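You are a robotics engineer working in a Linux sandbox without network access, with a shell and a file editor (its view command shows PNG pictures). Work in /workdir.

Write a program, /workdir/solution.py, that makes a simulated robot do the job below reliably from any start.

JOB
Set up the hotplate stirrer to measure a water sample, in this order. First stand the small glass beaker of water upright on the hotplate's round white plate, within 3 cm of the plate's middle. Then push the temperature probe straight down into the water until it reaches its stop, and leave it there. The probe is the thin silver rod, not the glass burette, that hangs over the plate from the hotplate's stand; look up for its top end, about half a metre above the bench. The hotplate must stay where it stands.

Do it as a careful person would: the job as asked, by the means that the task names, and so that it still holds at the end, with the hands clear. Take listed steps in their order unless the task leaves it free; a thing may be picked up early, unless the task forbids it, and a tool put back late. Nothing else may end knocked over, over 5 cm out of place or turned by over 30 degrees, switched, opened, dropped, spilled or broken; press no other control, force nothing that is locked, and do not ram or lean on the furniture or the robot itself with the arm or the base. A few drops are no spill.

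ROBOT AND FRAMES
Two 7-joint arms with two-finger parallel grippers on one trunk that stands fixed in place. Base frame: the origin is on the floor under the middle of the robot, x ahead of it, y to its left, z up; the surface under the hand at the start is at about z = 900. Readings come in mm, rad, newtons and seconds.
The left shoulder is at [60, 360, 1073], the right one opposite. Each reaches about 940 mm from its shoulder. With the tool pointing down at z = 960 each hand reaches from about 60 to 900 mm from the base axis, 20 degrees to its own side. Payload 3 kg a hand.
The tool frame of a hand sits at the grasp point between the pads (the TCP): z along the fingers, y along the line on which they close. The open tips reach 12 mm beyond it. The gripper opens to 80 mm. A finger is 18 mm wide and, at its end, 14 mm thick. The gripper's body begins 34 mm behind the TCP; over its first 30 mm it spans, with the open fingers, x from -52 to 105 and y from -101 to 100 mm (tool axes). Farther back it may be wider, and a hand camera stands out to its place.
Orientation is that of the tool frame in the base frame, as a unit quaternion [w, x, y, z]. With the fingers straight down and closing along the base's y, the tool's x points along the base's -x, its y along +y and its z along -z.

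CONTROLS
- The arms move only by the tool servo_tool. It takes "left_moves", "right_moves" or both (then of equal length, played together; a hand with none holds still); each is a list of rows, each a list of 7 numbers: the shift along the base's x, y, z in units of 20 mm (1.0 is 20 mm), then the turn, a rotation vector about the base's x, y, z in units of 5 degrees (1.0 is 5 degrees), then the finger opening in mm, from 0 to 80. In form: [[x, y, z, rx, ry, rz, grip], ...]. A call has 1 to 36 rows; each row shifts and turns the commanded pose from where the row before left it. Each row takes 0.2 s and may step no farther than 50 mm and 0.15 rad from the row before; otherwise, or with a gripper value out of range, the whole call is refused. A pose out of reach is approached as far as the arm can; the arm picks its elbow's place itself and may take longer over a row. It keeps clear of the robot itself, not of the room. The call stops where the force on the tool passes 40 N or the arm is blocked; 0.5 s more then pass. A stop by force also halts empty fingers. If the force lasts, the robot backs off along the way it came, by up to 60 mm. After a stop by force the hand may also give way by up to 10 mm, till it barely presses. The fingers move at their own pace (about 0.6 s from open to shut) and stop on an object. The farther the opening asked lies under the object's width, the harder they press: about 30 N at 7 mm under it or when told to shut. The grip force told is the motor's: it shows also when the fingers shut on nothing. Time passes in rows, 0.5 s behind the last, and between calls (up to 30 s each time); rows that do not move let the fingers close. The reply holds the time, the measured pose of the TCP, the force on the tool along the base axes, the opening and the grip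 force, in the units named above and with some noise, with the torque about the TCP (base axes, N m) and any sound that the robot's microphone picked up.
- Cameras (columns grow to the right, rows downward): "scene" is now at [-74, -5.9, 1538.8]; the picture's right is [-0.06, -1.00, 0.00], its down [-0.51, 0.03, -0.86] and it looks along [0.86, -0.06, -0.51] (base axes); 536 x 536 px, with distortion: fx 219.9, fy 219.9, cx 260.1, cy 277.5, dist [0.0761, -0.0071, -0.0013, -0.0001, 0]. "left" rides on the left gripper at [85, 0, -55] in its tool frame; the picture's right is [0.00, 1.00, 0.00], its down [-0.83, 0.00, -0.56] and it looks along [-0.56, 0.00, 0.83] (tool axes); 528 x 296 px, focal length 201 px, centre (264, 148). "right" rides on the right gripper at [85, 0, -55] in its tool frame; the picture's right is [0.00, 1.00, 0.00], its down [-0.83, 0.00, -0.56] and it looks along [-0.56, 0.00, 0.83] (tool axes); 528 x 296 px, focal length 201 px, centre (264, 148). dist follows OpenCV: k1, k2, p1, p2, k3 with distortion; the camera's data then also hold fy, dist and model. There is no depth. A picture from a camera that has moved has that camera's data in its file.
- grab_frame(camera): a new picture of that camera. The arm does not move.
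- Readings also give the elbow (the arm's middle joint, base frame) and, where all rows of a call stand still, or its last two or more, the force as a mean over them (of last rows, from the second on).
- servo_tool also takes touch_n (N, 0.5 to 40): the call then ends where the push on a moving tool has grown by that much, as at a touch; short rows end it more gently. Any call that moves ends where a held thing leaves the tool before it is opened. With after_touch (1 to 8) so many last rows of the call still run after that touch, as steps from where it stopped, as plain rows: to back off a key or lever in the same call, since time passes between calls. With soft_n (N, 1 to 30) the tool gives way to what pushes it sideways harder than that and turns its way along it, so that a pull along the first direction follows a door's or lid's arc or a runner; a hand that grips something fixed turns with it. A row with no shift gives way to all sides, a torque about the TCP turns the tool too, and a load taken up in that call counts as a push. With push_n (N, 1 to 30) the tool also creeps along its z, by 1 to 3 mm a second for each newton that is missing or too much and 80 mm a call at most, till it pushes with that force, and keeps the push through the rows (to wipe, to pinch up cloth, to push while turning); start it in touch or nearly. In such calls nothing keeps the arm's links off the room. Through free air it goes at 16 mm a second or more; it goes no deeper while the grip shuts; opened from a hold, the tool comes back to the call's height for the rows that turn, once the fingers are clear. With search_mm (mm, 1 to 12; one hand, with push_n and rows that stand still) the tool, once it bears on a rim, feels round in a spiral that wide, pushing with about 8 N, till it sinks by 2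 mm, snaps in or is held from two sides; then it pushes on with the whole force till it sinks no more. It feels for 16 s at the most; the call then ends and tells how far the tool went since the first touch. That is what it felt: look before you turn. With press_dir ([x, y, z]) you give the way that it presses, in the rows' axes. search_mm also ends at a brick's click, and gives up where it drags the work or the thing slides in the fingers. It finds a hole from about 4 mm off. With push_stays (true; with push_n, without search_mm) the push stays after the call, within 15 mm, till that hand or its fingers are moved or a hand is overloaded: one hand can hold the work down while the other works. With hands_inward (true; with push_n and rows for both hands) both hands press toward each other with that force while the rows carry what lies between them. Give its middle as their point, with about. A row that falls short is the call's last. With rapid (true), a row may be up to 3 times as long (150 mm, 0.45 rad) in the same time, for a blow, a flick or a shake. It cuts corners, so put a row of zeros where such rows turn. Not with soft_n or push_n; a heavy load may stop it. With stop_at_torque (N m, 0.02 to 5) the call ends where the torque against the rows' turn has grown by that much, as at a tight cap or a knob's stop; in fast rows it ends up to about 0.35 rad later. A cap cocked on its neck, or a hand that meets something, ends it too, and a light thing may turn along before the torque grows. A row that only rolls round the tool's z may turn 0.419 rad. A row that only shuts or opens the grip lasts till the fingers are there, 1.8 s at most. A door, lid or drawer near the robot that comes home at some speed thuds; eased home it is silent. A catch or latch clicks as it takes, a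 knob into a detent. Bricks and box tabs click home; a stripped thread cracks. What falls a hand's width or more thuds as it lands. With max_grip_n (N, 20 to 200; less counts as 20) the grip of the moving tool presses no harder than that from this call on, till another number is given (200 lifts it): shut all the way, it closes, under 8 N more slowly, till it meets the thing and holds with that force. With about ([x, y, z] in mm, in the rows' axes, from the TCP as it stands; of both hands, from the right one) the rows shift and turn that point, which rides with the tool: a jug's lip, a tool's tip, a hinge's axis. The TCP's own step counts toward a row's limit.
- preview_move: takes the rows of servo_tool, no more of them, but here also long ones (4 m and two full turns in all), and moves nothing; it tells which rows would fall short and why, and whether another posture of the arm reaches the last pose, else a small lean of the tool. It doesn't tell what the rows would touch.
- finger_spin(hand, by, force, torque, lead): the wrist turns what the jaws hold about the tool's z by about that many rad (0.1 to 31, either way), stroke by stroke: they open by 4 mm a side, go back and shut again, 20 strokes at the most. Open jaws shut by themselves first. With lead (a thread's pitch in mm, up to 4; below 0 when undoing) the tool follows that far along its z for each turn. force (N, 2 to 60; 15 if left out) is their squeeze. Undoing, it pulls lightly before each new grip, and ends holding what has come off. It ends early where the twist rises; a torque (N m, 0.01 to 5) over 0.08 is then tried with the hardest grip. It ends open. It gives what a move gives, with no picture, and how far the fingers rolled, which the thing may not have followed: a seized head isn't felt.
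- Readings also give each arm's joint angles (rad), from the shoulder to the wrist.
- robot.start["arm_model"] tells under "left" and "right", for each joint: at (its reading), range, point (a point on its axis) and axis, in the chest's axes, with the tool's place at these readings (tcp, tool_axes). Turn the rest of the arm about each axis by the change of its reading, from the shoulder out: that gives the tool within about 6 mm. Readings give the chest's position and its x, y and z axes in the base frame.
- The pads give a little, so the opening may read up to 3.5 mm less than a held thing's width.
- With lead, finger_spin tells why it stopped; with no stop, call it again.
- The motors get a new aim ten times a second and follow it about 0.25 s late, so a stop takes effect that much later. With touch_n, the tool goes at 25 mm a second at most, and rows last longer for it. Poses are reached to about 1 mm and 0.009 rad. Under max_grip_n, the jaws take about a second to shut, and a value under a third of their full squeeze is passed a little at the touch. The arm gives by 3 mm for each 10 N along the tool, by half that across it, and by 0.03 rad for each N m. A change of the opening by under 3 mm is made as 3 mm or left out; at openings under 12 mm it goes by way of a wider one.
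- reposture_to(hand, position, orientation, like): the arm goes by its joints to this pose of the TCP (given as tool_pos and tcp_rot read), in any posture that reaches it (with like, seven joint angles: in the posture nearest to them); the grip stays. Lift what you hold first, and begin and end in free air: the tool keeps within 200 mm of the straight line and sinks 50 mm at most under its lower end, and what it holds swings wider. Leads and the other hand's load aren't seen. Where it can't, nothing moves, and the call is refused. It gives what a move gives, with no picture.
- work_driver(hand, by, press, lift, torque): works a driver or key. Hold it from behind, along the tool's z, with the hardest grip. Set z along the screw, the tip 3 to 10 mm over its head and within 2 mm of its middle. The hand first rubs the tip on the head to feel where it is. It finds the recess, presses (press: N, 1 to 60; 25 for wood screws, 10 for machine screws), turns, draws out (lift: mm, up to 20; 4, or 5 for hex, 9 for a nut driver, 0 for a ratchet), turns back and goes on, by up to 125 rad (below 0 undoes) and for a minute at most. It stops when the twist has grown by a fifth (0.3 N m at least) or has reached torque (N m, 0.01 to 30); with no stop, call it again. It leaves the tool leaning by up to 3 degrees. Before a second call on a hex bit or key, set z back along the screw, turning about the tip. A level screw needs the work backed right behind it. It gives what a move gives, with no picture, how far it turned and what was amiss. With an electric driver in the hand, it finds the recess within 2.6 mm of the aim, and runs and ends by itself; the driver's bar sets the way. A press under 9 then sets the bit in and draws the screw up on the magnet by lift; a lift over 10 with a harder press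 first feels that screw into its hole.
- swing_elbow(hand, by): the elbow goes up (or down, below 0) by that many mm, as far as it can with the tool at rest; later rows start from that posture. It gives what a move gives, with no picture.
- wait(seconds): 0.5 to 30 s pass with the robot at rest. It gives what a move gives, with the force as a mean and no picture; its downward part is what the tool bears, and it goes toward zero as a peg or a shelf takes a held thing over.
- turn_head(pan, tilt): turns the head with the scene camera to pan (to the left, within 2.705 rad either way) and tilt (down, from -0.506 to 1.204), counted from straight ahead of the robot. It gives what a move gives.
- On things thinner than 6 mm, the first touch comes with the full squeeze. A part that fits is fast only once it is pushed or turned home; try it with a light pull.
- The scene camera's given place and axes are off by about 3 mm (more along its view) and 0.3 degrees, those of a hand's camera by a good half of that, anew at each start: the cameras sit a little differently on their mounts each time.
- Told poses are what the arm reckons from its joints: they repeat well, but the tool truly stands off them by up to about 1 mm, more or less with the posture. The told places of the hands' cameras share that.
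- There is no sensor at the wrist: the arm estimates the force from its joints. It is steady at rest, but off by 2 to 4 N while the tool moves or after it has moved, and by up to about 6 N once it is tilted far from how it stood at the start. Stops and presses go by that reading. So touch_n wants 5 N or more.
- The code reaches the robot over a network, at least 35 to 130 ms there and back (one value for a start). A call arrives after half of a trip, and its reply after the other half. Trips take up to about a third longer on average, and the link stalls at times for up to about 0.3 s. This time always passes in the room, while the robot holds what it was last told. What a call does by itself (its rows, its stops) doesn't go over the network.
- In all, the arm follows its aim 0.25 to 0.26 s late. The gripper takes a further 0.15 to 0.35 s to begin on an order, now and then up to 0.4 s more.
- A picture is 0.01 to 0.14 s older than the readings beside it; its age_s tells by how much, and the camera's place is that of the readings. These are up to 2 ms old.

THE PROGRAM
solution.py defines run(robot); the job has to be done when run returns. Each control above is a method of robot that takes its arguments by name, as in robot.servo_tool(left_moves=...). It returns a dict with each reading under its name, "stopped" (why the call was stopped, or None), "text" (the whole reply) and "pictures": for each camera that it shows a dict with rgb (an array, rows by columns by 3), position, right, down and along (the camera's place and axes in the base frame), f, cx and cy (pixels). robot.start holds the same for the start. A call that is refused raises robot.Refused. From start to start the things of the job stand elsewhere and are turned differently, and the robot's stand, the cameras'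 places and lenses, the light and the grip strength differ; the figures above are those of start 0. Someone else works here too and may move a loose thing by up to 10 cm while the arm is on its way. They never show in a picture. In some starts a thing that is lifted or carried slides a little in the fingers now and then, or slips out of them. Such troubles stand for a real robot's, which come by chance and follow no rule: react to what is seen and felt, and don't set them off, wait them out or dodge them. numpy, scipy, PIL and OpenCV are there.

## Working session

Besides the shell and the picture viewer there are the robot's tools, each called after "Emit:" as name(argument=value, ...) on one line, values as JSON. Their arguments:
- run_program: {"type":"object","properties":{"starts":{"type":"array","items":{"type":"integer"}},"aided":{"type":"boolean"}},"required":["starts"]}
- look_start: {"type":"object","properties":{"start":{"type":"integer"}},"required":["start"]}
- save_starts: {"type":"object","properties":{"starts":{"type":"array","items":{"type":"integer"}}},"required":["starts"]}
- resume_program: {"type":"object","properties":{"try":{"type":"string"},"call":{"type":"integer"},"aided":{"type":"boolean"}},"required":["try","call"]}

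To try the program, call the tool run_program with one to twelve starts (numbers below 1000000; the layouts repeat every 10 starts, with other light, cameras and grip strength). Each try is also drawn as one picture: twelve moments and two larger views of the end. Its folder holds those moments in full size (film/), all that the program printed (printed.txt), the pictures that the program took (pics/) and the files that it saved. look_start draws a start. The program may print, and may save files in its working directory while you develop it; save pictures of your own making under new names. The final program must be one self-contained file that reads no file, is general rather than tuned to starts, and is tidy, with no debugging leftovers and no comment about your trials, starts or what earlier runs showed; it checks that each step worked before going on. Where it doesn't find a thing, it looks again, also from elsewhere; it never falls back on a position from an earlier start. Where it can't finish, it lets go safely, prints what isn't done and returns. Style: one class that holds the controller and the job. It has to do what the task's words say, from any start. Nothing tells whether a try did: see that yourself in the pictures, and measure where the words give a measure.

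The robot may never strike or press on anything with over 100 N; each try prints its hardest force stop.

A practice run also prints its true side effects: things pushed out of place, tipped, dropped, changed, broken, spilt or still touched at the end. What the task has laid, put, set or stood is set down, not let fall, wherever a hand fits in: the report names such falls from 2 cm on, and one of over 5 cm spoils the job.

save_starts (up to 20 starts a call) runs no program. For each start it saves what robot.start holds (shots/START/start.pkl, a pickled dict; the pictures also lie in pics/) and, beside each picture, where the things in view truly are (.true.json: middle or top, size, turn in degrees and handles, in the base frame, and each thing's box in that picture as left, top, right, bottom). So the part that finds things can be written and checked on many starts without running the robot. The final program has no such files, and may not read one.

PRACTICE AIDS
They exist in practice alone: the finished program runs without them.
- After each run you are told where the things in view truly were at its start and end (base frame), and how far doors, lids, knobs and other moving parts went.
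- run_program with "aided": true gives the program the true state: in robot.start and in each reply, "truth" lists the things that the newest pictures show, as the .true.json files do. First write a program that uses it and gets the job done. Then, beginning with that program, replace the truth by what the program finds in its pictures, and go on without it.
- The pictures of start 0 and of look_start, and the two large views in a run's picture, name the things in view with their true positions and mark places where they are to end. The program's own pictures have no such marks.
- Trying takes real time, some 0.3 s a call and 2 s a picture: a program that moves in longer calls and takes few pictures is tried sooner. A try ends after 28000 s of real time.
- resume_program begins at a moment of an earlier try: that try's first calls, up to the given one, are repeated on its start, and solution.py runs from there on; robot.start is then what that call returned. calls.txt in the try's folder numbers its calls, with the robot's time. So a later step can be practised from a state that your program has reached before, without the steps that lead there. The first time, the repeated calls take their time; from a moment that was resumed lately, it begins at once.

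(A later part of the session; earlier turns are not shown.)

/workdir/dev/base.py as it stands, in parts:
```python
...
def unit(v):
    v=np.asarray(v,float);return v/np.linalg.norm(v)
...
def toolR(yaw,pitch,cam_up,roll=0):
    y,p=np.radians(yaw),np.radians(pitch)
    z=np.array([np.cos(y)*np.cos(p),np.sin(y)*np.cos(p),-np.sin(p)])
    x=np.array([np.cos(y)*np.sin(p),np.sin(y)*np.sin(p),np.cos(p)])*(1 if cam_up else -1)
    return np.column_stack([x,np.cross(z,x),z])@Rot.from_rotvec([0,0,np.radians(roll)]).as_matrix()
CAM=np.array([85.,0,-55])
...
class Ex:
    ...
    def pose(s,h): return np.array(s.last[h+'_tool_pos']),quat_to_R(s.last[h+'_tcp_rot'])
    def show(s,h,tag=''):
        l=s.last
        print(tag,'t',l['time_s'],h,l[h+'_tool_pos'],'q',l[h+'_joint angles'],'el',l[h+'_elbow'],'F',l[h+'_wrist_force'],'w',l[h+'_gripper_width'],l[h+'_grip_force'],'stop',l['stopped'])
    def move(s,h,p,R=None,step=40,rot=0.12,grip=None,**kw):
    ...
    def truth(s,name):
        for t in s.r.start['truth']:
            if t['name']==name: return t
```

View /workdir/pics/a.png

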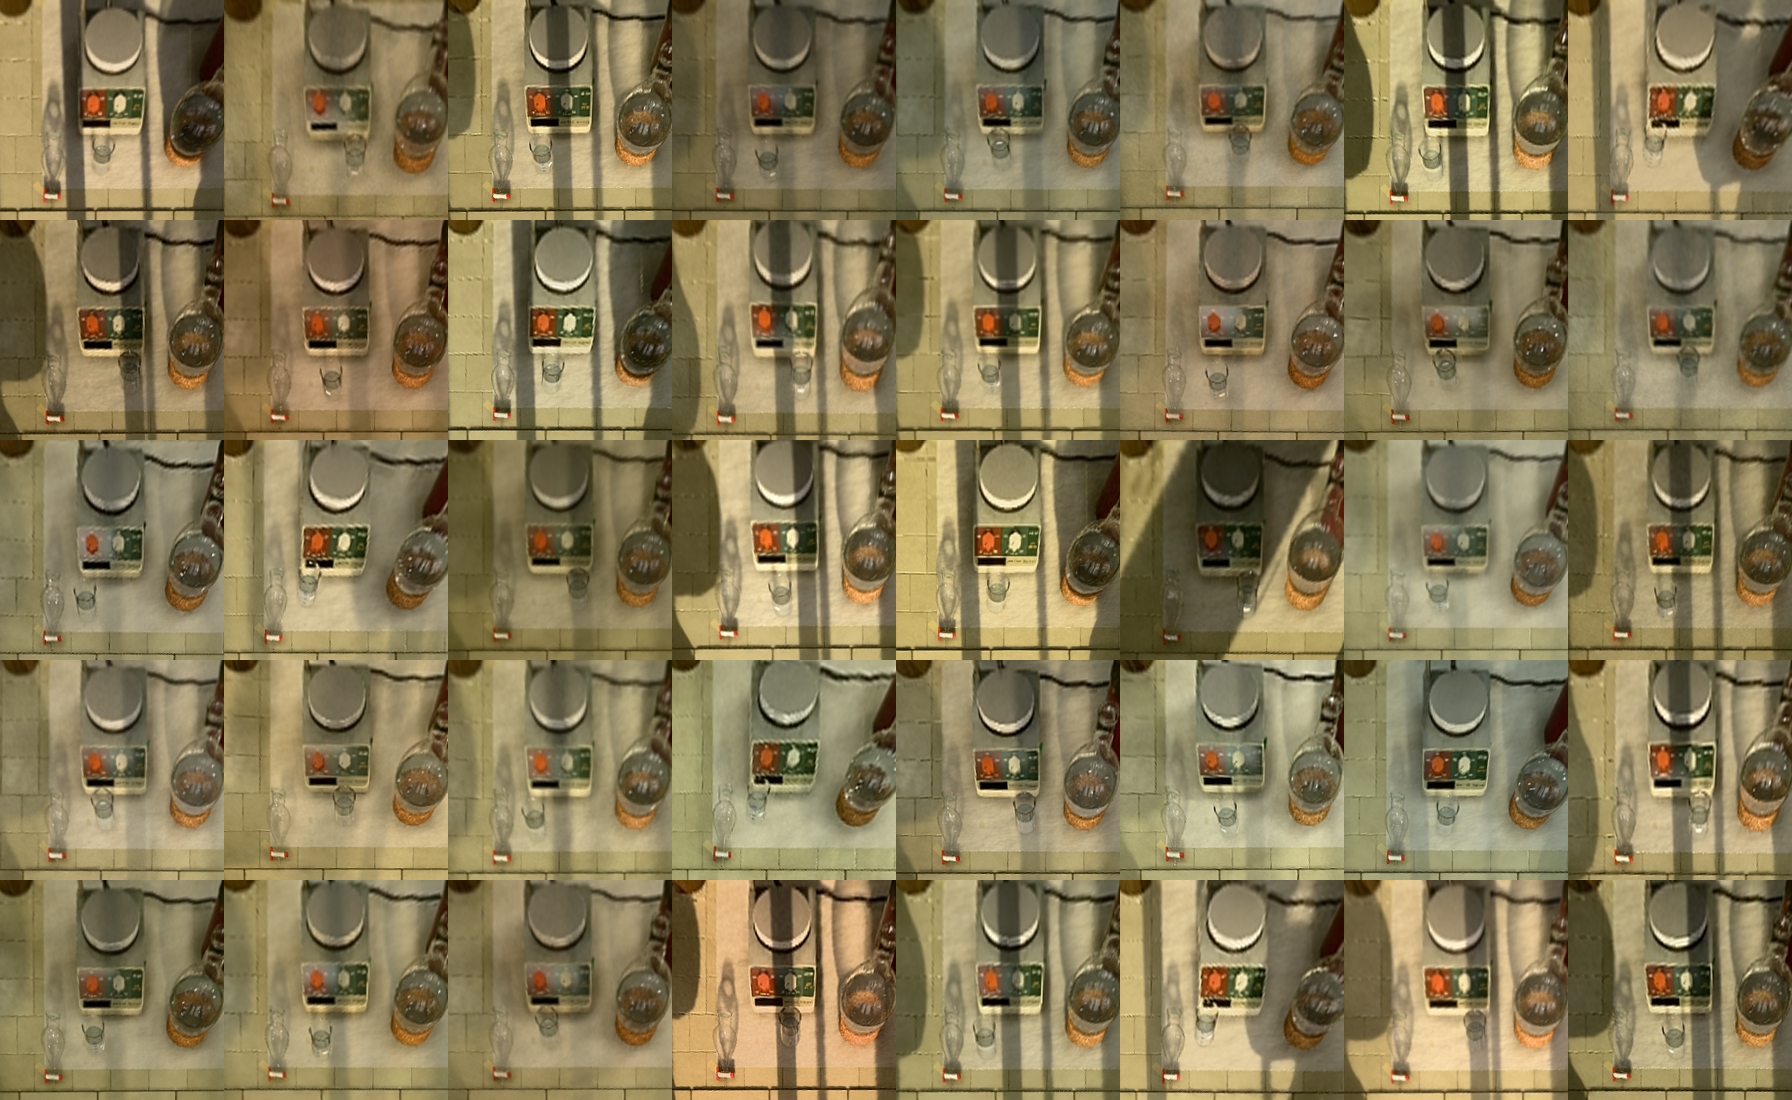

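```bash
cd /workdir; cat > dev/ex4.py <<'E'
def run(robot):
    e=Ex(robot);data=[]
    try: job(robot,e,data)
    finally: pickle.dump(data,open('data.pkl','wb'))
def job(robot,e,data):
    P=np.array(e.truth('round hot plate')['top']);h='right'
    st={'B':None}
    def tr(tag,c=h):
        r=robot.grab_frame(camera=c)
        T={t['name']:t for t in r['truth']}
        data.append(dict(tag=tag,pic=r['pictures'][c],T=T,P=P,read={k:v for k,v in r.items() if k not in('pictures','truth','text')}))
        t=T.get('small glass beaker')
        if t:
            st['B']=np.array(t['centre'])-[0,0,36];print('##',tag,r['time_s'],'beaker',st['B']-P*[1,1,0],t['tilt'],'tcp',e.pose(h)[0]-P*[1,1,0],e.last[h+'_gripper_width'])
        return st['B']
    def view(tag,cam,yaw,pitch):
        R=toolR(yaw,pitch+34.2,False);e.move(h,np.array(cam)-R@CAM,R);return tr(tag)
    p,_=e.pose(h)
    e.move(h,[min(p[0],P[0]-200),p[1],1300])
    B=view('survey',P+[-270,0,270],0,70)
    B=view('survey2',[B[0]-110,B[1],1190],0,62)
    R=toolR(0,50,False);z=R[:,2]
    for attempt in range(4):
        G=B+[0,0,54]-3*z
        e.move(h,G-95*z+[0,0,20],toolR(0,70,False));B1=tr('pre')
        if np.linalg.norm(B1-B)>3: B=B1;continue
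        e.move(h,G-45*z,R,step=20);B1=tr('pre2')
        if np.linalg.norm(B1-B)>3: B=B1;continue
        e.move(h,G,R,step=15);B1=tr('at')
        if np.linalg.norm(B1-B)>3: e.move(h,G-95*z);B=B1;continue
        e.last=robot.servo_tool(right_moves=[[0]*6+[0]]*6,max_grip_n=25);e.grip[h]=0;e.show(h)
        D=P+[-28,5,54]-3*z
        e.move(h,[G[0],G[1],D[2]+12],R,step=20);B=tr('lift')
        if e.last[h+'_gripper_width']>40:
            e.move(h,D+[0,0,12],R,step=20);B=tr('over')
        if e.last[h+'_gripper_width']>40: break
        print('LOST',e.last['text'])
        e.move(h,e.pose(h)[0]+[-60,0,60],grip=80)
        B=view('survey',P+[-270,0,270],0,70)
        if data[-1]['T']['small glass beaker']['tilt']>20: return
    e.move(h,D+[0,0,-8],R,step=2,touch_n=5);tr('down')
    p,_=e.pose(h)
    e.last=robot.servo_tool(right_moves=[[0]*6+[80]]*4);e.grip[h]=80
    e.move(h,p-70*z,R,step=15)
    B=view('plate1',P+[-200,0,200],0,42);tr('plate1s','scene')
    goal=P+[12,8,0];f=unit([*(goal-B)[:2],0]);yaw=np.degrees(np.arctan2(f[1],f[0]));R=toolR(yaw,50,False)
    off=22.4+14.6
    A=np.array([B[0],B[1],983+5+15.])-off*f
    e.move(h,A-25*f+[0,0,60],R,grip=20)
    e.move(h,A-15*f,R,step=15)
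    e.move(h,np.array([goal[0],goal[1],A[2]])-off*f,R,step=3,touch_n=8)
    e.move(h,A-15*f,R,step=15)
    e.move(h,A-40*f+[0,0,60],R,grip=80)
    B=view('plate2',P+[-200,0,200],0,42)
    e.move(h,P+[-200,-50,330])
    top=P+[16.5,11,1439-983]
    def around(tag,yaw,d,z,pitch):
        view(tag,[top[0]-d*np.cos(np.radians(yaw)),top[1]-d*np.sin(np.radians(yaw)),z],yaw,pitch)
    around('probe1',55,200,1400,-5)
    around('probe2',75,190,1400,-10)
    yaw=68;R=toolR(yaw,8,False);f=np.array([np.cos(np.radians(yaw)),np.sin(np.radians(yaw)),0])
    c=np.array([9,-45,12.])
    A=top+1*f-R@c
    e.move(h,A-60*f+[0,0,10],R);tr('probe3')
    e.move(h,A+[0,0,10],R,step=15);tr('probe4')
    e.move(h,A+[0,0,-120],R,step=5,touch_n=10);print('## stroke',A[2]-e.last[h+'_tool_pos'][2],e.last[h+'_wrist_force'])
    p,_=e.pose(h)
    e.move(h,p+[0,0,20],R,step=10)
    e.move(h,p+[0,0,20]-100*f,R);tr('done')
E
cat dev/base.py dev/ex4.py > solution.py
```

```text
(no output)
```

Emit:
run_program(starts=[1,2,3,4,5,6], aided=true)

```text
start 1: the program crashed; ended at 4 s after 3 calls; force stops 0; side effects: none; picture: runs/008_start1/film.png
truly, at the start (base frame, mm): small glass beaker middle [560.0, -22.0, 936.0], turned -129.0 degrees; round hot plate top [813.0, 21.0, 983.0], turned -90.0 degrees; temperature probe middle [830.0, 32.0, 1350.0], slid to 0.0 (shut 0.0, open 108.0); plastic stopper middle [745.0, 533.0, 1109.0], turned -90.0 degrees; round flask middle [613.0, -181.0, 1017.0], turned 123.0 degrees; volumetric flask middle [618.0, 376.0, 967.0], turned -3.0 degrees; volumetric flask middle [609.0, 424.0, 969.0], turned -50.0 degrees; mantle knob middle [722.0, -353.0, 964.0], turned to 0.0 degrees (shut 0.0, open 270.0); volumetric flask middle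 [674.0, 372.0, 969.0], turned -29.0 degrees; stoppered tube middle [745.0, 533.0, 1007.0], turned -90.0 degrees; volumetric flask middle [684.0, 451.0, 967.0], turned -16.0 degrees; volumetric flask middle [727.0, 369.0, 970.0], turned 5.0 degrees; burette middle [804.0, 23.0, 1278.0], turned -90.0 degrees; volumetric flask middle [743.0, 458.0, 966.0], turned -42.0 degrees; heating mantle middle [805.0, -312.0, 974.0], turned -90.0 degrees; nozzle cap middle [719.0, 633.0, 1035.0], turned -40.0 degrees
truly, at the end (base frame, mm): small glass beaker middle [560.0, -22.0, 936.0], turned -129.0 degrees; round hot plate top [813.0, 21.0, 983.0], turned -90.0 degrees; temperature probe middle [830.0, 32.0, 1350.0], slid to 0.0 (shut 0.0, open 108.0); burette valve middle [812.0, 4.0, 1150.0], turned to 0.0 degrees (shut 0.0, open 180.0); burette middle [804.0, 23.0, 1278.0], turned -90.0 degrees; stir knob middle [683.0, 3.0, 951.0], turned to 0.0 degrees (shut 0.0, open 270.0); heat knob middle [683.0, 69.0, 951.0], turned to 0.0 degrees (shut 0.0, open 270.0); round flask middle [613.0, -181.0, 1017.0], turned 123.0 degrees; hotplate stirrer middle [789.0, 29.0, 1180.0], turned -90.0 degrees; small separating funnel middle [534.0, 173.0, 923.0], turned -93.0 degrees; plastic stopper middle [745.0, 533.0, 1109.0], turned -90.0 degrees; pear funnel stopcock middle [477.0, 183.0, 910.0], turned to 90.0 degrees (shut 0.0, open 90.0); volumetric flask middle [618.0, 376.0, 967.0], turned -3.0 degrees; volumetric flask middle [609.0, 424.0, 969.0], turned -50.0 degrees; volumetric flask middle [674.0, 372.0, 969.0], turned -29.0 degrees; stoppered tube middle [745.0, 533.0, 1007.0], turned -90.0 degrees
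truly, parts that move: temperature probe slides from 0 (shut) to 108 (open) mm: 0 at the start, 0 to 0 on the way, 0 at the end; mantle knob turns from 0 (shut) to 270 (open) degrees: 0 at the start, 0 to 0 on the way, 0 at the end; burette valve turns from 0 (shut) to 180 (open) degrees: 0 at the start, 0 to 0 on the way, 0 at the end; stir knob turns from 0 (shut) to 270 (open) degrees: 0 at the start, 0 to 0 on the way, 0 at the end; heat knob turns from 0 (shut) to 270 (open) degrees: 0 at the start, 0 to 0 on the way, 0 at the end; hotplate power switch turns from 0 (shut) to 24 (open) degrees: 0 at the start, 0 to 0 on the way, 0 at the end; pear funnel stopcock turns from 0 (shut) to 90 (open) degrees: 90 at the start, 90 to 90 on the way, 90 at the end
move err 0.1 t 1.3 right [573.5, -360.3, 1299.9] q [0.021, -0.105, -0.021, 1.6, -0.002, 1.646, 0.0] el [109.1, -361.2, 1396.0] F [0.1, -0.1, 1.0] w 79.9 0.1 stop None
move err 0.7 t 4.0 right [611.8, 21.2, 1179.5] q [0.428, 0.632, 0.248, 0.86, -0.002, 1.861, 0.644] el [280.0, -236.8, 1281.0] F [-2.2, -2.9, 1.4] w 79.9 0.0 stop None
Traceback (most recent call last):
  File "solution.py", line 70, in run
    try: job(robot,e,data)
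         ~~~^^^^^^^^^^^^^^
  File "solution.py", line 87, in job
    B=view('survey',P+[-270,0,270],0,70)
  File "solution.py", line 84, in view
    R=toolR(yaw,pitch+34.2,False);e.move(h,np.array(cam)-R@CAM,R);return tr(tag)
                                                                         ~~^^^^^
  File "solution.py", line 81, in tr
    st['B']=np.array(t['centre'])-[0,0,36];print('##',tag,r['time_s'],'beaker',st['B']-P*[1,1,0],t['tilt'],'tcp',e.pose(h)[0]-P*[1,1,0],e.last[h+'_gripper_width'])
                                                          ~^^^^^^^^^^
KeyError: 'time_s'

start 2: the program crashed; ended at 5 s after 3 calls; force stops 0; side effects: none; picture: runs/008_start2/film.png
truly, at the start (base frame, mm): small glass beaker middle [364.0, 65.0, 936.0], turned -74.0 degrees; round hot plate top [613.0, 21.0, 983.0], turned -90.0 degrees; temperature probe middle [630.0, 32.0, 1350.0], slid to 0.0 (shut 0.0, open 108.0); plastic stopper middle [545.0, 533.0, 1109.0], turned -90.0 degrees; glass stopper middle [804.0, 403.0, 1097.0], turned -98.0 degrees; glass stopper middle [816.0, 281.0, 1108.0], turned 110.0 degrees; burette middle [604.0, 23.0, 1278.0], turned -90.0 degrees; stoppered tube middle [545.0, 533.0, 1007.0], turned -90.0 degrees; mantle knob middle [522.0, -353.0, 964.0], turned to 0.0 degrees (shut 0.0, open 270.0); heating mantle middle [605.0, -312.0, 974.0], turned -90.0 degrees; volumetric flask middle [592.0, 375.0, 972.0], turned -21.0 degrees; volumetric flask middle [527.0, 369.0, 970.0], turned 5.0 degrees; volumetric flask middle [661.0, 372.0, 971.0], turned -47.0 degrees; volumetric flask middle [474.0, 372.0, 969.0], turned -29.0 degrees; volumetric flask middle [592.0, 459.0, 965.0], turned -8.0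 degrees; volumetric flask middle [543.0, 458.0, 966.0], turned -42.0 degrees
truly, at the end (base frame, mm): small glass beaker middle [364.0, 65.0, 936.0], turned -74.0 degrees; round hot plate top [613.0, 21.0, 983.0], turned -90.0 degrees; temperature probe middle [630.0, 32.0, 1350.0], slid to 0.0 (shut 0.0, open 108.0); burette middle [604.0, 23.0, 1278.0], turned -90.0 degrees; stir knob middle [483.0, 3.0, 951.0], turned to 0.0 degrees (shut 0.0, open 270.0); heat knob middle [483.0, 69.0, 951.0], turned to 0.0 degrees (shut 0.0, open 270.0); plastic stopper middle [545.0, 533.0, 1109.0], turned -90.0 degrees; round flask middle [413.0, -181.0, 1017.0], turned 123.0 degrees; hotplate stirrer middle [589.0, 29.0, 1180.0], turned -90.0 degrees; small separating funnel middle [334.0, 173.0, 923.0], turned -93.0 degrees; glass stopper middle [804.0, 403.0, 1097.0], turned -98.0 degrees; glass stopper middle [816.0, 281.0, 1108.0], turned 110.0 degrees; pear funnel stopcock middle [277.0, 183.0, 910.0], turned to 90.0 degrees (shut 0.0, open 90.0); stoppered tube middle [545.0, 533.0, 1007.0], turned -90.0 degrees; volumetric flask middle [592.0, 375.0, 972.0], turned -21.0 degrees; volumetric flask middle [527.0, 369.0, 970.0], turned 5.0 degrees
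truly, parts that move: temperature probe slides from 0 (shut) to 108 (open) mm: 0 at the start, 0 to 0 on the way, 0 at the end; mantle knob turns from 0 (shut) to 270 (open) degrees: 0 at the start, 0 to 0 on the way, 0 at the end; burette valve turns from 0 (shut) to 180 (open) degrees: 0 at the start, 0 to 0 on the way, 0 at the end; stir knob turns from 0 (shut) to 270 (open) degrees: 0 at the start, 0 to 0 on the way, 0 at the end; heat knob turns from 0 (shut) to 270 (open) degrees: 0 at the start, 0 to 0 on the way, 0 at the end; hotplate power switch turns from 0 (shut) to 24 (open) degrees: 0 at the start, 0 to 0 on the way, 0 at the end; pear funnel stopcock turns from 0 (shut) to 90 (open) degrees: 90 at the start, 90 to 90 on the way, 90 at the end
move err 0.4 t 1.6 right [413.3, -360.6, 1299.7] q [0.019, -0.593, -0.016, 2.051, -0.005, 1.681, 0.009] el [-47.9, -362.9, 1381.0] F [1.2, 1.1, -0.9] w 80.0 0.0 stop None
move err 1.2 t 4.4 right [411.5, 21.7, 1179.7] q [0.241, -0.026, 0.513, 1.791, 0.182, 1.555, 0.737] el [111.9, -306.2, 1391.1] F [-1.0, -0.2, 0.4] w 80.0 0.1 stop None
Traceback (most recent call last):
  File "solution.py", line 70, in run
    try: job(robot,e,data)
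         ~~~^^^^^^^^^^^^^^
  File "solution.py", line 87, in job
    B=view('survey',P+[-270,0,270],0,70)
  File "solution.py", line 84, in view
    R=toolR(yaw,pitch+34.2,False);e.move(h,np.array(cam)-R@CAM,R);return tr(tag)
                                                                         ~~^^^^^
  File "solution.py", line 81, in tr
    st['B']=np.array(t['centre'])-[0,0,36];print('##',tag,r['time_s'],'beaker',st['B']-P*[1,1,0],t['tilt'],'tcp',e.pose(h)[0]-P*[1,1,0],e.last[h+'_gripper_width'])
                                                          ~^^^^^^^^^^
KeyError: 'time_s'

start 3: the program crashed; ended at 5 s after 3 calls; force stops 0; side effects: none; picture: runs/008_start3/film.png
truly, at the start (base frame, mm): small glass beaker middle [395.0, 58.0, 936.0], turned -103.0 degrees; round hot plate top [663.0, 21.0, 983.0], turned -90.0 degrees; temperature probe middle [680.0, 32.0, 1350.0], slid to 0.0 (shut 0.0, open 108.0); plastic stopper middle [595.0, 533.0, 1109.0], turned -90.0 degrees; mantle knob middle [572.0, -353.0, 964.0], turned to 0.0 degrees (shut 0.0, open 270.0); burette middle [654.0, 23.0, 1278.0], turned -90.0 degrees; stoppered tube middle [595.0, 533.0, 1007.0], turned -90.0 degrees; glass stopper middle [854.0, 403.0, 1097.0], turned -98.0 degrees; heating mantle middle [655.0, -312.0, 974.0], turned -90.0 degrees; volumetric flask middle [577.0, 369.0, 970.0], turned 5.0 degrees; glass stopper middle [866.0, 281.0, 1108.0], turned 110.0 degrees; volumetric flask middle [524.0, 372.0, 969.0], turned -29.0 degrees; volumetric flask middle [642.0, 375.0, 972.0], turned -21.0 degrees; volumetric flask middle [534.0, 451.0, 967.0], turned -16.0 degrees; round flask middle [463.0, -181.0, 1017.0], turned 123.0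 degrees; volumetric flask middle [593.0, 458.0, 966.0], turned -42.0 degrees
truly, at the end (base frame, mm): small glass beaker middle [395.0, 58.0, 936.0], turned -103.0 degrees; round hot plate top [663.0, 21.0, 983.0], turned -90.0 degrees; temperature probe middle [680.0, 32.0, 1350.0], slid to 0.0 (shut 0.0, open 108.0); burette valve middle [662.0, 4.0, 1150.0], turned to 0.0 degrees (shut 0.0, open 180.0); burette middle [654.0, 23.0, 1278.0], turned -90.0 degrees; stir knob middle [533.0, 3.0, 951.0], turned to 0.0 degrees (shut 0.0, open 270.0); heat knob middle [533.0, 69.0, 951.0], turned to 0.0 degrees (shut 0.0, open 270.0); plastic stopper middle [595.0, 533.0, 1109.0], turned -90.0 degrees; round flask middle [463.0, -181.0, 1017.0], turned 123.0 degrees; hotplate stirrer middle [639.0, 29.0, 1180.0], turned -90.0 degrees; small separating funnel middle [384.0, 173.0, 923.0], turned -93.0 degrees; pear funnel stopcock middle [327.0, 183.0, 910.0], turned to 90.0 degrees (shut 0.0, open 90.0); stoppered tube middle [595.0, 533.0, 1007.0], turned -90.0 degrees; glass stopper middle [854.0, 403.0, 1097.0], turned -98.0 degrees; volumetric flask middle [577.0, 369.0, 970.0], turned 5.0 degrees; glass stopper middle [866.0, 281.0, 1108.0], turned 110.0 degrees
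truly, parts that move: temperature probe slides from 0 (shut) to 108 (open) mm: 0 at the start, 0 to 0 on the way, 0 at the end; mantle knob turns from 0 (shut) to 270 (open) degrees: 0 at the start, 0 to 0 on the way, 0 at the end; burette valve turns from 0 (shut) to 180 (open) degrees: 0 at the start, 0 to 0 on the way, 0 at the end; stir knob turns from 0 (shut) to 270 (open) degrees: 0 at the start, 0 to 0 on the way, 0 at the end; heat knob turns from 0 (shut) to 270 (open) degrees: 0 at the start, 0 to 0 on the way, 0 at the end; hotplate power switch turns from 0 (shut) to 24 (open) degrees: 0 at the start, 0 to 0 on the way, 0 at the end; pear funnel stopcock turns from 0 (shut) to 90 (open) degrees: 90 at the start, 90 to 90 on the way, 90 at the end
move err 0.3 t 1.3 right [462.9, -360.8, 1300.1] q [0.063, -0.445, -0.047, 1.934, -0.021, 1.651, 0.019] el [-1.1, -368.0, 1394.1] F [0.6, -1.2, 3.1] w 80.0 0.0 stop None
move err 1.8 t 4.9 right [462.5, 19.4, 1179.5] q [0.325, 0.103, 0.394, 1.646, 0.124, 1.588, 0.707] el [152.1, -295.9, 1379.7] F [-0.3, -1.8, 2.3] w 80.0 0.0 stop None
Traceback (most recent call last):
  File "solution.py", line 70, in run
    try: job(robot,e,data)
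         ~~~^^^^^^^^^^^^^^
  File "solution.py", line 87, in job
    B=view('survey',P+[-270,0,270],0,70)
  File "solution.py", line 84, in view
    R=toolR(yaw,pitch+34.2,False);e.move(h,np.array(cam)-R@CAM,R);return tr(tag)
                                                                         ~~^^^^^
  File "solution.py", line 81, in tr
    st['B']=np.array(t['centre'])-[0,0,36];print('##',tag,r['time_s'],'beaker',st['B']-P*[1,1,0],t['tilt'],'tcp',e.pose(h)[0]-P*[1,1,0],e.last[h+'_gripper_width'])
                                                          ~^^^^^^^^^^
KeyError: 'time_s'

start 4: the program crashed; ended at 5 s after 3 calls; force stops 0; side effects: none; picture: runs/008_start4/film.png
truly, at the start (base frame, mm): small glass beaker middle [425.0, 98.0, 936.0], turned 62.0 degrees; round hot plate top [663.0, 71.0, 983.0], turned -90.0 degrees; temperature probe middle [680.0, 82.0, 1350.0], slid to 0.0 (shut 0.0, open 108.0); mantle knob middle [572.0, -303.0, 964.0], turned to 0.0 degrees (shut 0.0, open 270.0); heating mantle middle [655.0, -262.0, 974.0], turned -90.0 degrees; small glass beaker middle [605.0, -460.0, 936.0], turned -94.0 degrees; round flask middle [463.0, -131.0, 1017.0], turned 123.0 degrees; glass plate middle [673.0, -259.0, 903.0], turned -90.0 degrees; burette middle [654.0, 73.0, 1278.0], turned -90.0 degrees
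truly, at the end (base frame, mm): small glass beaker middle [425.0, 98.0, 936.0], turned 62.0 degrees; round hot plate top [663.0, 71.0, 983.0], turned -90.0 degrees; temperature probe middle [680.0, 82.0, 1350.0], slid to 0.0 (shut 0.0, open 108.0); burette valve middle [662.0, 54.0, 1150.0], turned to 0.0 degrees (shut 0.0, open 180.0); burette middle [654.0, 73.0, 1278.0], turned -90.0 degrees; stir knob middle [533.0, 53.0, 951.0], turned to 0.0 degrees (shut 0.0, open 270.0); heat knob middle [533.0, 119.0, 951.0], turned to 0.0 degrees (shut 0.0, open 270.0); round flask middle [463.0, -131.0, 1017.0], turned 123.0 degrees; hotplate stirrer middle [639.0, 79.0, 1180.0], turned -90.0 degrees; small separating funnel middle [384.0, 223.0, 923.0], turned -93.0 degrees; pear funnel stopcock middle [327.0, 233.0, 910.0], turned to 90.0 degrees (shut 0.0, open 90.0); top stirrer drawer unit drawer middle [482.0, -50.0, 779.0], slid to 0.0 (shut 0.0, open 475.0); volumetric flask middle [468.0, 426.0, 967.0], turned -3.0 degrees; volumetric flask middle [524.0, 422.0, 969.0], turned -29.0 degrees; volumetric flask middle [577.0, 419.0, 970.0], turned 5.0 degrees; heating mantle middle [655.0, -262.0, 974.0], turned -90.0 degrees
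truly, parts that move: temperature probe slides from 0 (shut) to 108 (open) mm: 0 at the start, 0 to 0 on the way, 0 at the end; mantle knob turns from 0 (shut) to 270 (open) degrees: 0 at the start, 0 to 0 on the way, 0 at the end; burette valve turns from 0 (shut) to 180 (open) degrees: 0 at the start, 0 to 0 on the way, 0 at the end; stir knob turns from 0 (shut) to 270 (open) degrees: 0 at the start, 0 to 0 on the way, 0 at the end; heat knob turns from 0 (shut) to 270 (open) degrees: 0 at the start, 0 to 0 on the way, 0 at the end; hotplate power switch turns from 0 (shut) to 24 (open) degrees: 0 at the start, 0 to 0 on the way, 0 at the end; pear funnel stopcock turns from 0 (shut) to 90 (open) degrees: 90 at the start, 90 to 90 on the way, 90 at the end; top stirrer drawer unit drawer slides from 0 (shut) to 475 (open) mm: 0 at the start, 0 to 0 on the way, 0 at the end
move err 1.1 t 1.3 right [462.2, -359.9, 1299.3] q [0.051, -0.447, -0.037, 1.937, -0.016, 1.649, 0.017] el [-1.9, -366.0, 1393.9] F [-0.3, 1.1, 1.9] w 79.9 0.0 stop None
move err 0.9 t 4.4 right [462.2, 71.3, 1179.6] q [0.375, 0.237, 0.447, 1.485, 0.079, 1.618, 0.815] el [183.0, -272.9, 1363.1] F [0.0, 0.2, 3.2] w 79.9 0.0 stop None
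Traceback (most recent call last):
  File "solution.py", line 70, in run
    try: job(robot,e,data)
         ~~~^^^^^^^^^^^^^^
  File "solution.py", line 87, in job
    B=view('survey',P+[-270,0,270],0,70)
  File "solution.py", line 84, in view
    R=toolR(yaw,pitch+34.2,False);e.move(h,np.array(cam)-R@CAM,R);return tr(tag)
                                                                         ~~^^^^^
  File "solution.py", line 81, in tr
    st['B']=np.array(t['centre'])-[0,0,36];print('##',tag,r['time_s'],'beaker',st['B']-P*[1,1,0],t['tilt'],'tcp',e.pose(h)[0]-P*[1,1,0],e.last[h+'_gripper_width'])
                                                          ~^^^^^^^^^^
KeyError: 'time_s'

start 5: the program crashed; ended at 5 s after 3 calls; force stops 0; side effects: none; picture: runs/008_start5/film.png
truly, at the start (base frame, mm): small glass beaker middle [381.0, 3.0, 936.0], turned -5.0 degrees; round hot plate top [613.0, 21.0, 983.0], turned -90.0 degrees; temperature probe middle [630.0, 32.0, 1350.0], slid to 0.0 (shut 0.0, open 108.0); plastic stopper middle [545.0, 533.0, 1109.0], turned -90.0 degrees; glass stopper middle [804.0, 403.0, 1097.0], turned -98.0 degrees; glass stopper middle [816.0, 281.0, 1108.0], turned 110.0 degrees; burette middle [604.0, 23.0, 1278.0], turned -90.0 degrees; stoppered tube middle [545.0, 533.0, 1007.0], turned -90.0 degrees; mantle knob middle [522.0, -353.0, 964.0], turned to 0.0 degrees (shut 0.0, open 270.0); heating mantle middle [605.0, -312.0, 974.0], turned -90.0 degrees; volumetric flask middle [592.0, 375.0, 972.0], turned -21.0 degrees; volumetric flask middle [527.0, 369.0, 970.0], turned 5.0 degrees; volumetric flask middle [661.0, 372.0, 971.0], turned -47.0 degrees; volumetric flask middle [474.0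, 372.0, 969.0], turned -29.0 degrees; volumetric flask middle [592.0, 459.0, 965.0], turned -8.0 degrees; volumetric flask middle [543.0, 458.0, 966.0], turned -42.0 degrees
truly, at the end (base frame, mm): small glass beaker middle [381.0, 3.0, 936.0], turned -5.0 degrees; round hot plate top [613.0, 21.0, 983.0], turned -90.0 degrees; temperature probe middle [630.0, 32.0, 1350.0], slid to 0.0 (shut 0.0, open 108.0); burette middle [604.0, 23.0, 1278.0], turned -90.0 degrees; stir knob middle [483.0, 3.0, 951.0], turned to 0.0 degrees (shut 0.0, open 270.0); heat knob middle [483.0, 69.0, 951.0], turned to 0.0 degrees (shut 0.0, open 270.0); plastic stopper middle [545.0, 533.0, 1109.0], turned -90.0 degrees; round flask middle [413.0, -181.0, 1017.0], turned 123.0 degrees; hotplate stirrer middle [589.0, 29.0, 1180.0], turned -90.0 degrees; small separating funnel middle [334.0, 173.0, 923.0], turned -93.0 degrees; glass stopper middle [804.0, 403.0, 1097.0], turned -98.0 degrees; glass stopper middle [816.0, 281.0, 1108.0], turned 110.0 degrees; pear funnel stopcock middle [277.0, 183.0, 910.0], turned to 90.0 degrees (shut 0.0, open 90.0); stoppered tube middle [545.0, 533.0, 1007.0], turned -90.0 degrees; volumetric flask middle [592.0, 375.0, 972.0], turned -21.0 degrees; volumetric flask middle [527.0, 369.0, 970.0], turned 5.0 degrees
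truly, parts that move: temperature probe slides from 0 (shut) to 108 (open) mm: 0 at the start, 0 to 0 on the way, 0 at the end; mantle knob turns from 0 (shut) to 270 (open) degrees: 0 at the start, 0 to 0 on the way, 0 at the end; burette valve turns from 0 (shut) to 180 (open) degrees: 0 at the start, 0 to 0 on the way, 0 at the end; stir knob turns from 0 (shut) to 270 (open) degrees: 0 at the start, 0 to 0 on the way, 0 at the end; heat knob turns from 0 (shut) to 270 (open) degrees: 0 at the start, 0 to 0 on the way, 0 at the end; hotplate power switch turns from 0 (shut) to 24 (open) degrees: 0 at the start, 0 to 0 on the way, 0 at the end; pear funnel stopcock turns from 0 (shut) to 90 (open) degrees: 90 at the start, 90 to 90 on the way, 90 at the end
move err 0.7 t 1.6 right [413.0, -360.5, 1299.4] q [0.019, -0.593, -0.012, 2.051, -0.009, 1.681, 0.009] el [-48.1, -362.9, 1380.8] F [-1.8, 0.2, -0.4] w 80.0 0.0 stop None
move err 1.5 t 4.5 right [411.3, 22.3, 1179.4] q [0.243, -0.023, 0.513, 1.787, 0.176, 1.56, 0.733] el [112.9, -305.1, 1390.7] F [-1.5, 1.1, -0.2] w 80.0 0.1 stop None
Traceback (most recent call last):
  File "solution.py", line 70, in run
    try: job(robot,e,data)
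         ~~~^^^^^^^^^^^^^^
  File "solution.py", line 87, in job
    B=view('survey',P+[-270,0,270],0,70)
  File "solution.py", line 84, in view
    R=toolR(yaw,pitch+34.2,False);e.move(h,np.array(cam)-R@CAM,R);return tr(tag)
                                                                         ~~^^^^^
  File "solution.py", line 81, in tr
    st['B']=np.array(t['centre'])-[0,0,36];print('##',tag,r['time_s'],'beaker',st['B']-P*[1,1,0],t['tilt'],'tcp',e.pose(h)[0]-P*[1,1,0],e.last[h+'_gripper_width'])
                                                          ~^^^^^^^^^^
KeyError: 'time_s'

start 6: the program crashed; ended at 5 s after 3 calls; force stops 0; side effects: none; picture: runs/008_start6/film.png
truly, at the start (base frame, mm): small glass beaker middle [452.0, 84.0, 936.0], turned -8.0 degrees; round hot plate top [713.0, 21.0, 983.0], turned -90.0 degrees; temperature probe middle [730.0, 32.0, 1350.0], slid to 0.0 (shut 0.0, open 108.0); plastic stopper middle [645.0, 533.0, 1109.0], turned -90.0 degrees; mantle knob middle [622.0, -353.0, 964.0], turned to 0.0 degrees (shut 0.0, open 270.0); stoppered tube middle [645.0, 533.0, 1007.0], turned -90.0 degrees; burette middle [704.0, 23.0, 1278.0], turned -90.0 degrees; volumetric flask middle [574.0, 372.0, 969.0], turned -29.0 degrees; volumetric flask middle [627.0, 369.0, 970.0], turned 5.0 degrees; round flask middle [513.0, -181.0, 1017.0], turned 123.0 degrees; volumetric flask middle [518.0, 376.0, 967.0], turned -3.0 degrees; heating mantle middle [705.0, -312.0, 974.0], turned -90.0 degrees; volumetric flask middle [509.0, 424.0, 969.0], turned -50.0 degrees; volumetric flask middle [584.0, 451.0, 967.0], turned -16.0 degrees; volumetric flask middle [692.0, 375.0, 972.0], turned -21.0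 degrees; volumetric flask middle [643.0, 458.0, 966.0], turned -42.0 degrees
truly, at the end (base frame, mm): small glass beaker middle [452.0, 84.0, 936.0], turned -8.0 degrees; round hot plate top [713.0, 21.0, 983.0], turned -90.0 degrees; temperature probe middle [730.0, 32.0, 1350.0], slid to 0.0 (shut 0.0, open 108.0); burette valve middle [712.0, 4.0, 1150.0], turned to 0.0 degrees (shut 0.0, open 180.0); burette middle [704.0, 23.0, 1278.0], turned -90.0 degrees; stir knob middle [583.0, 3.0, 951.0], turned to 0.0 degrees (shut 0.0, open 270.0); heat knob middle [583.0, 69.0, 951.0], turned to 0.0 degrees (shut 0.0, open 270.0); plastic stopper middle [645.0, 533.0, 1109.0], turned -90.0 degrees; round flask middle [513.0, -181.0, 1017.0], turned 123.0 degrees; hotplate stirrer middle [689.0, 29.0, 1180.0], turned -90.0 degrees; small separating funnel middle [434.0, 173.0, 923.0], turned -93.0 degrees; pear funnel stopcock middle [377.0, 183.0, 910.0], turned to 90.0 degrees (shut 0.0, open 90.0); stoppered tube middle [645.0, 533.0, 1007.0], turned -90.0 degrees; volumetric flask middle [574.0, 372.0, 969.0], turned -29.0 degrees; volumetric flask middle [627.0, 369.0, 970.0], turned 5.0 degrees; volumetric flask middle [518.0, 376.0, 967.0], turned -3.0 degrees
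truly, parts that move: temperature probe slides from 0 (shut) to 108 (open) mm: 0 at the start, 0 to 0 on the way, 0 at the end; mantle knob turns from 0 (shut) to 270 (open) degrees: 0 at the start, 0 to 0 on the way, 0 at the end; burette valve turns from 0 (shut) to 180 (open) degrees: 0 at the start, 0 to 0 on the way, 0 at the end; stir knob turns from 0 (shut) to 270 (open) degrees: 0 at the start, 0 to 0 on the way, 0 at the end; heat knob turns from 0 (shut) to 270 (open) degrees: 0 at the start, 0 to 0 on the way, 0 at the end; hotplate power switch turns from 0 (shut) to 24 (open) degrees: 0 at the start, 0 to 0 on the way, 0 at the end; pear funnel stopcock turns from 0 (shut) to 90 (open) degrees: 90 at the start, 90 to 90 on the way, 90 at the end
move err 0.8 t 1.0 right [512.9, -360.3, 1299.2] q [0.021, -0.297, -0.017, 1.805, -0.005, 1.634, 0.005] el [46.1, -362.1, 1399.1] F [1.4, 0.3, -0.6] w 79.9 0.0 stop None
move err 2.8 t 4.4 right [512.4, 19.4, 1181.1] q [0.335, 0.248, 0.363, 1.454, 0.072, 1.651, 0.698] el [194.1, -282.3, 1359.8] F [2.0, 0.0, 1.4] w 79.9 0.0 stop None
Traceback (most recent call last):
  File "solution.py", line 70, in run
    try: job(robot,e,data)
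         ~~~^^^^^^^^^^^^^^
  File "solution.py", line 87, in job
    B=view('survey',P+[-270,0,270],0,70)
  File "solution.py", line 84, in view
    R=toolR(yaw,pitch+34.2,False);e.move(h,np.array(cam)-R@CAM,R);return tr(tag)
                                                                         ~~^^^^^
  File "solution.py", line 81, in tr
    st['B']=np.array(t['centre'])-[0,0,36];print('##',tag,r['time_s'],'beaker',st['B']-P*[1,1,0],t['tilt'],'tcp',e.pose(h)[0]-P*[1,1,0],e.last[h+'_gripper_width'])
                                                          ~^^^^^^^^^^
KeyError: 'time_s'
```

```bash
cd /workdir; python3 - <<'E'
s=open('dev/ex4.py').read()
s=s.replace("r['time_s']","e.last['time_s']").replace("T={t['name']:t for t in r['truth']}","T={t['name']:t for t in r['truth'][::-1]}")
s=s.replace("def run(robot):\n","def run(robot):\n    import sys;sys.stdout=open('log.txt','w',buffering=1)\n")
open('dev/ex4.py','w').write(s)
E
cat dev/base.py dev/ex4.py > solution.py
```

```text
(no output)
```

Emit:
run_program(starts=[1,4], aided=true)

```text
start 1: the program ran to its end; ended at 55 s after 43 calls; force stops 0; side effects: none; picture: runs/009_start1/film.png
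truly, at the start (base frame, mm): small glass beaker middle [560.0, -22.0, 936.0], turned -129.0 degrees; round hot plate top [813.0, 21.0, 983.0], turned -90.0 degrees; temperature probe middle [830.0, 32.0, 1350.0], slid to 0.0 (shut 0.0, open 108.0); plastic stopper middle [745.0, 533.0, 1109.0], turned -90.0 degrees; round flask middle [613.0, -181.0, 1017.0], turned 123.0 degrees; volumetric flask middle [618.0, 376.0, 967.0], turned -3.0 degrees; volumetric flask middle [609.0, 424.0, 969.0], turned -50.0 degrees; mantle knob middle [722.0, -353.0, 964.0], turned to 0.0 degrees (shut 0.0, open 270.0); volumetric flask middle [674.0, 372.0, 969.0], turned -29.0 degrees; stoppered tube middle [745.0, 533.0, 1007.0], turned -90.0 degrees; volumetric flask middle [684.0, 451.0, 967.0], turned -16.0 degrees; volumetric flask middle [727.0, 369.0, 970.0], turned 5.0 degrees; burette middle [804.0, 23.0, 1278.0], turned -90.0 degrees; volumetric flask middle [743.0, 458.0, 966.0], turned -42.0 degrees; heating mantle middle [805.0, -312.0, 974.0], turned -90.0 degrees; nozzle cap middle [719.0, 633.0, 1035.0], turned -40.0 degrees
truly, at the end (base frame, mm): small glass beaker middle [825.0, 28.0, 1019.0], turned -131.0 degrees; round hot plate top [813.0, 22.0, 983.0], turned -90.0 degrees; temperature probe middle [830.0, 32.0, 1242.0], slid to 108.0 (shut 0.0, open 108.0); burette middle [804.0, 23.0, 1278.0], turned -90.0 degrees; burette valve middle [812.0, 4.0, 1150.0], turned to 0.0 degrees (shut 0.0, open 180.0); plastic stopper middle [745.0, 533.0, 1109.0], turned -90.0 degrees; volumetric flask middle [618.0, 376.0, 967.0], turned -3.0 degrees; volumetric flask middle [609.0, 424.0, 969.0], turned -50.0 degrees; volumetric flask middle [674.0, 372.0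, 969.0], turned -29.0 degrees; stoppered tube middle [745.0, 533.0, 1007.0], turned -90.0 degrees; volumetric flask middle [684.0, 451.0, 967.0], turned -16.0 degrees; volumetric flask middle [727.0, 369.0, 970.0], turned 5.0 degrees; round flask middle [613.0, -181.0, 1017.0], turned 123.0 degrees; volumetric flask middle [743.0, 458.0, 966.0], turned -42.0 degrees; stir knob middle [683.0, 3.0, 951.0], turned to 0.0 degrees (shut 0.0, open 270.0); hotplate stirrer middle [789.0, 29.0, 1180.0], turned -90.0 degrees
truly, parts that move: temperature probe slides from 0 (shut) to 108 (open) mm: 0 at the start, 0 to 108 on the way, 108 at the end; mantle knob turns from 0 (shut) to 270 (open) degrees: 0 at the start, 0 to 0 on the way, 0 at the end; burette valve turns from 0 (shut) to 180 (open) degrees: 0 at the start, 0 to 0 on the way, 0 at the end; stir knob turns from 0 (shut) to 270 (open) degrees: 0 at the start, 0 to 0 on the way, 0 at the end; heat knob turns from 0 (shut) to 270 (open) degrees: 0 at the start, 0 to 0 on the way, 0 at the end; hotplate power switch turns from 0 (shut) to 24 (open) degrees: 0 at the start, 0 to 0 on the way, 0 at the end; pear funnel stopcock turns from 0 (shut) to 90 (open) degrees: 90 at the start, 90 to 90 on the way, 90 at the end; top stirrer drawer unit drawer slides from 0 (shut) to 475 (open) mm: 0 at the start, 0 to 0 on the way, 0 at the end

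start 4: the program ran to its end; ended at 58 s after 43 calls; force stops 0; side effects: none; picture: runs/009_start4/film.png
truly, at the start (base frame, mm): small glass beaker middle [425.0, 98.0, 936.0], turned 62.0 degrees; round hot plate top [663.0, 71.0, 983.0], turned -90.0 degrees; temperature probe middle [680.0, 82.0, 1350.0], slid to 0.0 (shut 0.0, open 108.0); mantle knob middle [572.0, -303.0, 964.0], turned to 0.0 degrees (shut 0.0, open 270.0); heating mantle middle [655.0, -262.0, 974.0], turned -90.0 degrees; small glass beaker middle [605.0, -460.0, 936.0], turned -94.0 degrees; round flask middle [463.0, -131.0, 1017.0], turned 123.0 degrees; glass plate middle [673.0, -259.0, 903.0], turned -90.0 degrees; burette middle [654.0, 73.0, 1278.0], turned -90.0 degrees
truly, at the end (base frame, mm): small glass beaker middle [675.0, 79.0, 1019.0], turned 63.0 degrees; round hot plate top [663.0, 72.0, 983.0], turned -90.0 degrees; temperature probe middle [680.0, 82.0, 1242.0], slid to 108.0 (shut 0.0, open 108.0); burette middle [654.0, 73.0, 1278.0], turned -90.0 degrees; burette valve middle [662.0, 54.0, 1150.0], turned to 0.0 degrees (shut 0.0, open 180.0); round flask middle [463.0, -131.0, 1017.0], turned 123.0 degrees; stir knob middle [533.0, 53.0, 951.0], turned to 0.0 degrees (shut 0.0, open 270.0); hotplate stirrer middle [639.0, 79.0, 1180.0], turned -90.0 degrees; jet pump knob middle [976.0, -98.0, 1184.0], turned to 0.0 degrees (shut 0.0, open 180.0); bench tap knob middle [976.0, 135.0, 1214.0], turned to 0.0 degrees (shut 0.0, open 180.0); heat knob middle [533.0, 119.0, 951.0], turned to 0.0 degrees (shut 0.0, open 270.0)
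truly, parts that move: temperature probe slides from 0 (shut) to 108 (open) mm: 0 at the start, 0 to 108 on the way, 108 at the end; mantle knob turns from 0 (shut) to 270 (open) degrees: 0 at the start, 0 to 0 on the way, 0 at the end; burette valve turns from 0 (shut) to 180 (open) degrees: 0 at the start, 0 to 0 on the way, 0 at the end; stir knob turns from 0 (shut) to 270 (open) degrees: 0 at the start, 0 to 0 on the way, 0 at the end; heat knob turns from 0 (shut) to 270 (open) degrees: 0 at the start, 0 to 0 on the way, 0 at the end; hotplate power switch turns from 0 (shut) to 24 (open) degrees: 0 at the start, 0 to 0 on the way, 0 at the end; pear funnel stopcock turns from 0 (shut) to 90 (open) degrees: 90 at the start, 90 to 90 on the way, 90 at the end; top stirrer drawer unit drawer slides from 0 (shut) to 475 (open) mm: 0 at the start, 0 to 0 on the way, 0 at the end
```

```bash
cd /workdir; for d in runs/009_*; do echo $d; grep -E "^##|LOST" $d/log.txt | cut -c1-150; grep "move err" $d/log.txt | awk '$3>3' | cut -c1-260; done
```

```text
runs/009_start1
## survey 4.0 beaker [-253.  -43.  900.] 0 tcp [-201.2    0.2 1179.5] 79.9
## survey2 5.5 beaker [-253.  -43.  900.] 0 tcp [-284.1  -43.3 1125.6] 79.9
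## pre 7.0 beaker [-253.  -43.  900.] 0 tcp [-316.   -42.  1049.6] 79.9
## pre2 8.4 beaker [-253.  -43.  900.] 0 tcp [-284.1  -42.6  990.5] 79.9
## at 9.7 beaker [-253.  -43.  900.] 0 tcp [-254.5  -42.9  956. ] 79.9
## lift 14.8 beaker [-252.  -43.  994.] 4 tcp [-255.4  -43.7 1051.4] 49.0
## over 18.0 beaker [-26.   6. 995.] 4 tcp [ -30.     6.1 1051.5] 49.0
## down 20.4 beaker [-27.   5. 984.] 4 tcp [ -29.8    5.2 1040.9] 49.0
## plate1 25.2 beaker [-25.   5. 983.] 0 tcp [-105.4    0.5 1150.2] 79.9
## plate1s 25.2 beaker [-25.   5. 983.] 0 tcp [-105.4    0.5 1150.2] 79.9
## plate2 37.1 beaker [ 12.   7. 983.] 0 tcp [-104.8    0.2 1150.3] 79.6
## probe1 41.5 beaker [ 12.   7. 983.] 0 tcp [ -47.6  -78.6 1447.3] 79.6
## probe2 43.1 beaker [ 12.   7. 983.] 0 tcp [ -31.7  -84.4 1448.9] 79.6
## probe3 44.6 beaker [ 12.   7. 983.] 0 tcp [ -50.5  -37.5 1459.5] 79.6
## probe4 46.2 beaker [ 12.   7. 983.] 0 tcp [ -29.7   17.7 1458.5] 79.6
## stroke 109.98248983019494 [-4.0, 2.0, 8.4]
## done 54.5 beaker [ 12.   7. 983.] 0 tcp [ -65.9  -73.9 1359.2] 79.6
move err 9.6 t 20.4 right [783.2, 26.2, 1040.9] q [0.325, 0.672, 0.262, 1.382, -0.866, 0.627, 1.075] el [299.1, -256.9, 1270.9] F [-0.5, 2.6, 3.1] w 49.0 21.0 stop stopped in row 9 (right hand): the force on the tool changed by as much as was asked; the comman
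move err 22.7 t 43.1 right [781.3, -63.4, 1448.9] q [0.033, 0.77, 0.705, 0.436, 0.23, 1.183, -0.754] el [323.0, -298.1, 1256.0] F [-3.1, 0.7, 4.3] w 79.6 0.1 stop None
move err 10.1 t 52.3 right [783.5, 39.4, 1339.6] q [-0.194, 0.686, 1.004, 1.185, 0.768, 0.492, -1.379] el [304.1, -337.0, 1289.1] F [-4.0, 2.0, 8.4] w 79.6 0.0 stop stopped in row 26 (right hand): the force on the tool changed by as much as was asked; the comm
runs/009_start4
## survey 5.8 beaker [-238.   27.  900.] 0 tcp [-201.5   -0.7 1179.6] 79.9
## survey2 7.9 beaker [-238.   27.  900.] 0 tcp [-269.5   27.4 1125.4] 79.9
## pre 9.4 beaker [-238.   27.  900.] 0 tcp [-300.3   27.5 1049.4] 79.9
## pre2 10.9 beaker [-238.   27.  900.] 0 tcp [-269.7   27.7  990.5] 79.9
## at 12.6 beaker [-238.   27.  900.] 0 tcp [-239.2   25.8  956. ] 79.9
## lift 16.6 beaker [-239.   27.  995.] 1 tcp [-239.9   26.3 1051.5] 49.7
## over 19.6 beaker [-28.   6. 995.] 1 tcp [ -29.7    6.3 1051.4] 49.7
## down 22.1 beaker [-28.   6. 983.] 0 tcp [ -29.4    5.7 1039.1] 49.7
## plate1 27.1 beaker [-28.   6. 983.] 0 tcp [-104.9    0.1 1150.7] 79.9
## plate1s 27.1 beaker [-28.   6. 983.] 0 tcp [-104.9    0.1 1150.7] 79.9
## plate2 39.2 beaker [ 12.   8. 983.] 0 tcp [-104.     0.6 1150.8] 79.9
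## probe1 43.9 beaker [ 12.   8. 983.] 0 tcp [ -47.8  -79.6 1447.9] 79.9
## probe2 45.6 beaker [ 12.   8. 983.] 0 tcp [ -10.1  -90.4 1455. ] 79.9
## probe3 47.1 beaker [ 12.   8. 983.] 0 tcp [ -51.4  -37.  1459.1] 79.9
## probe4 48.8 beaker [ 12.   8. 983.] 0 tcp [ -28.8   19.3 1459.8] 79.9
## stroke 109.48248983019494 [-1.2, 1.5, 3.5]
## done 57.3 beaker [ 12.   8. 983.] 0 tcp [ -66.3  -73.6 1360.6] 79.9
move err 7.9 t 22.1 right [633.6, 76.7, 1039.1] q [0.353, 0.394, 0.387, 1.798, -1.044, 0.654, 1.431] el [230.0, -265.0, 1335.0] F [-0.2, 2.0, 2.1] w 49.7 27.4 stop stopped in row 9 (right hand): the force on the tool changed by as much as was asked; the comman
move err 10.5 t 55.1 right [633.9, 89.8, 1340.1] q [0.396, 0.117, 0.234, 1.656, 1.609, 0.553, -1.742] el [160.0, -297.1, 1377.2] F [-1.2, 1.5, 3.5] w 79.9 0.1 stop stopped in row 27 (right hand): the force on the tool changed by as much as was asked; the comma
```

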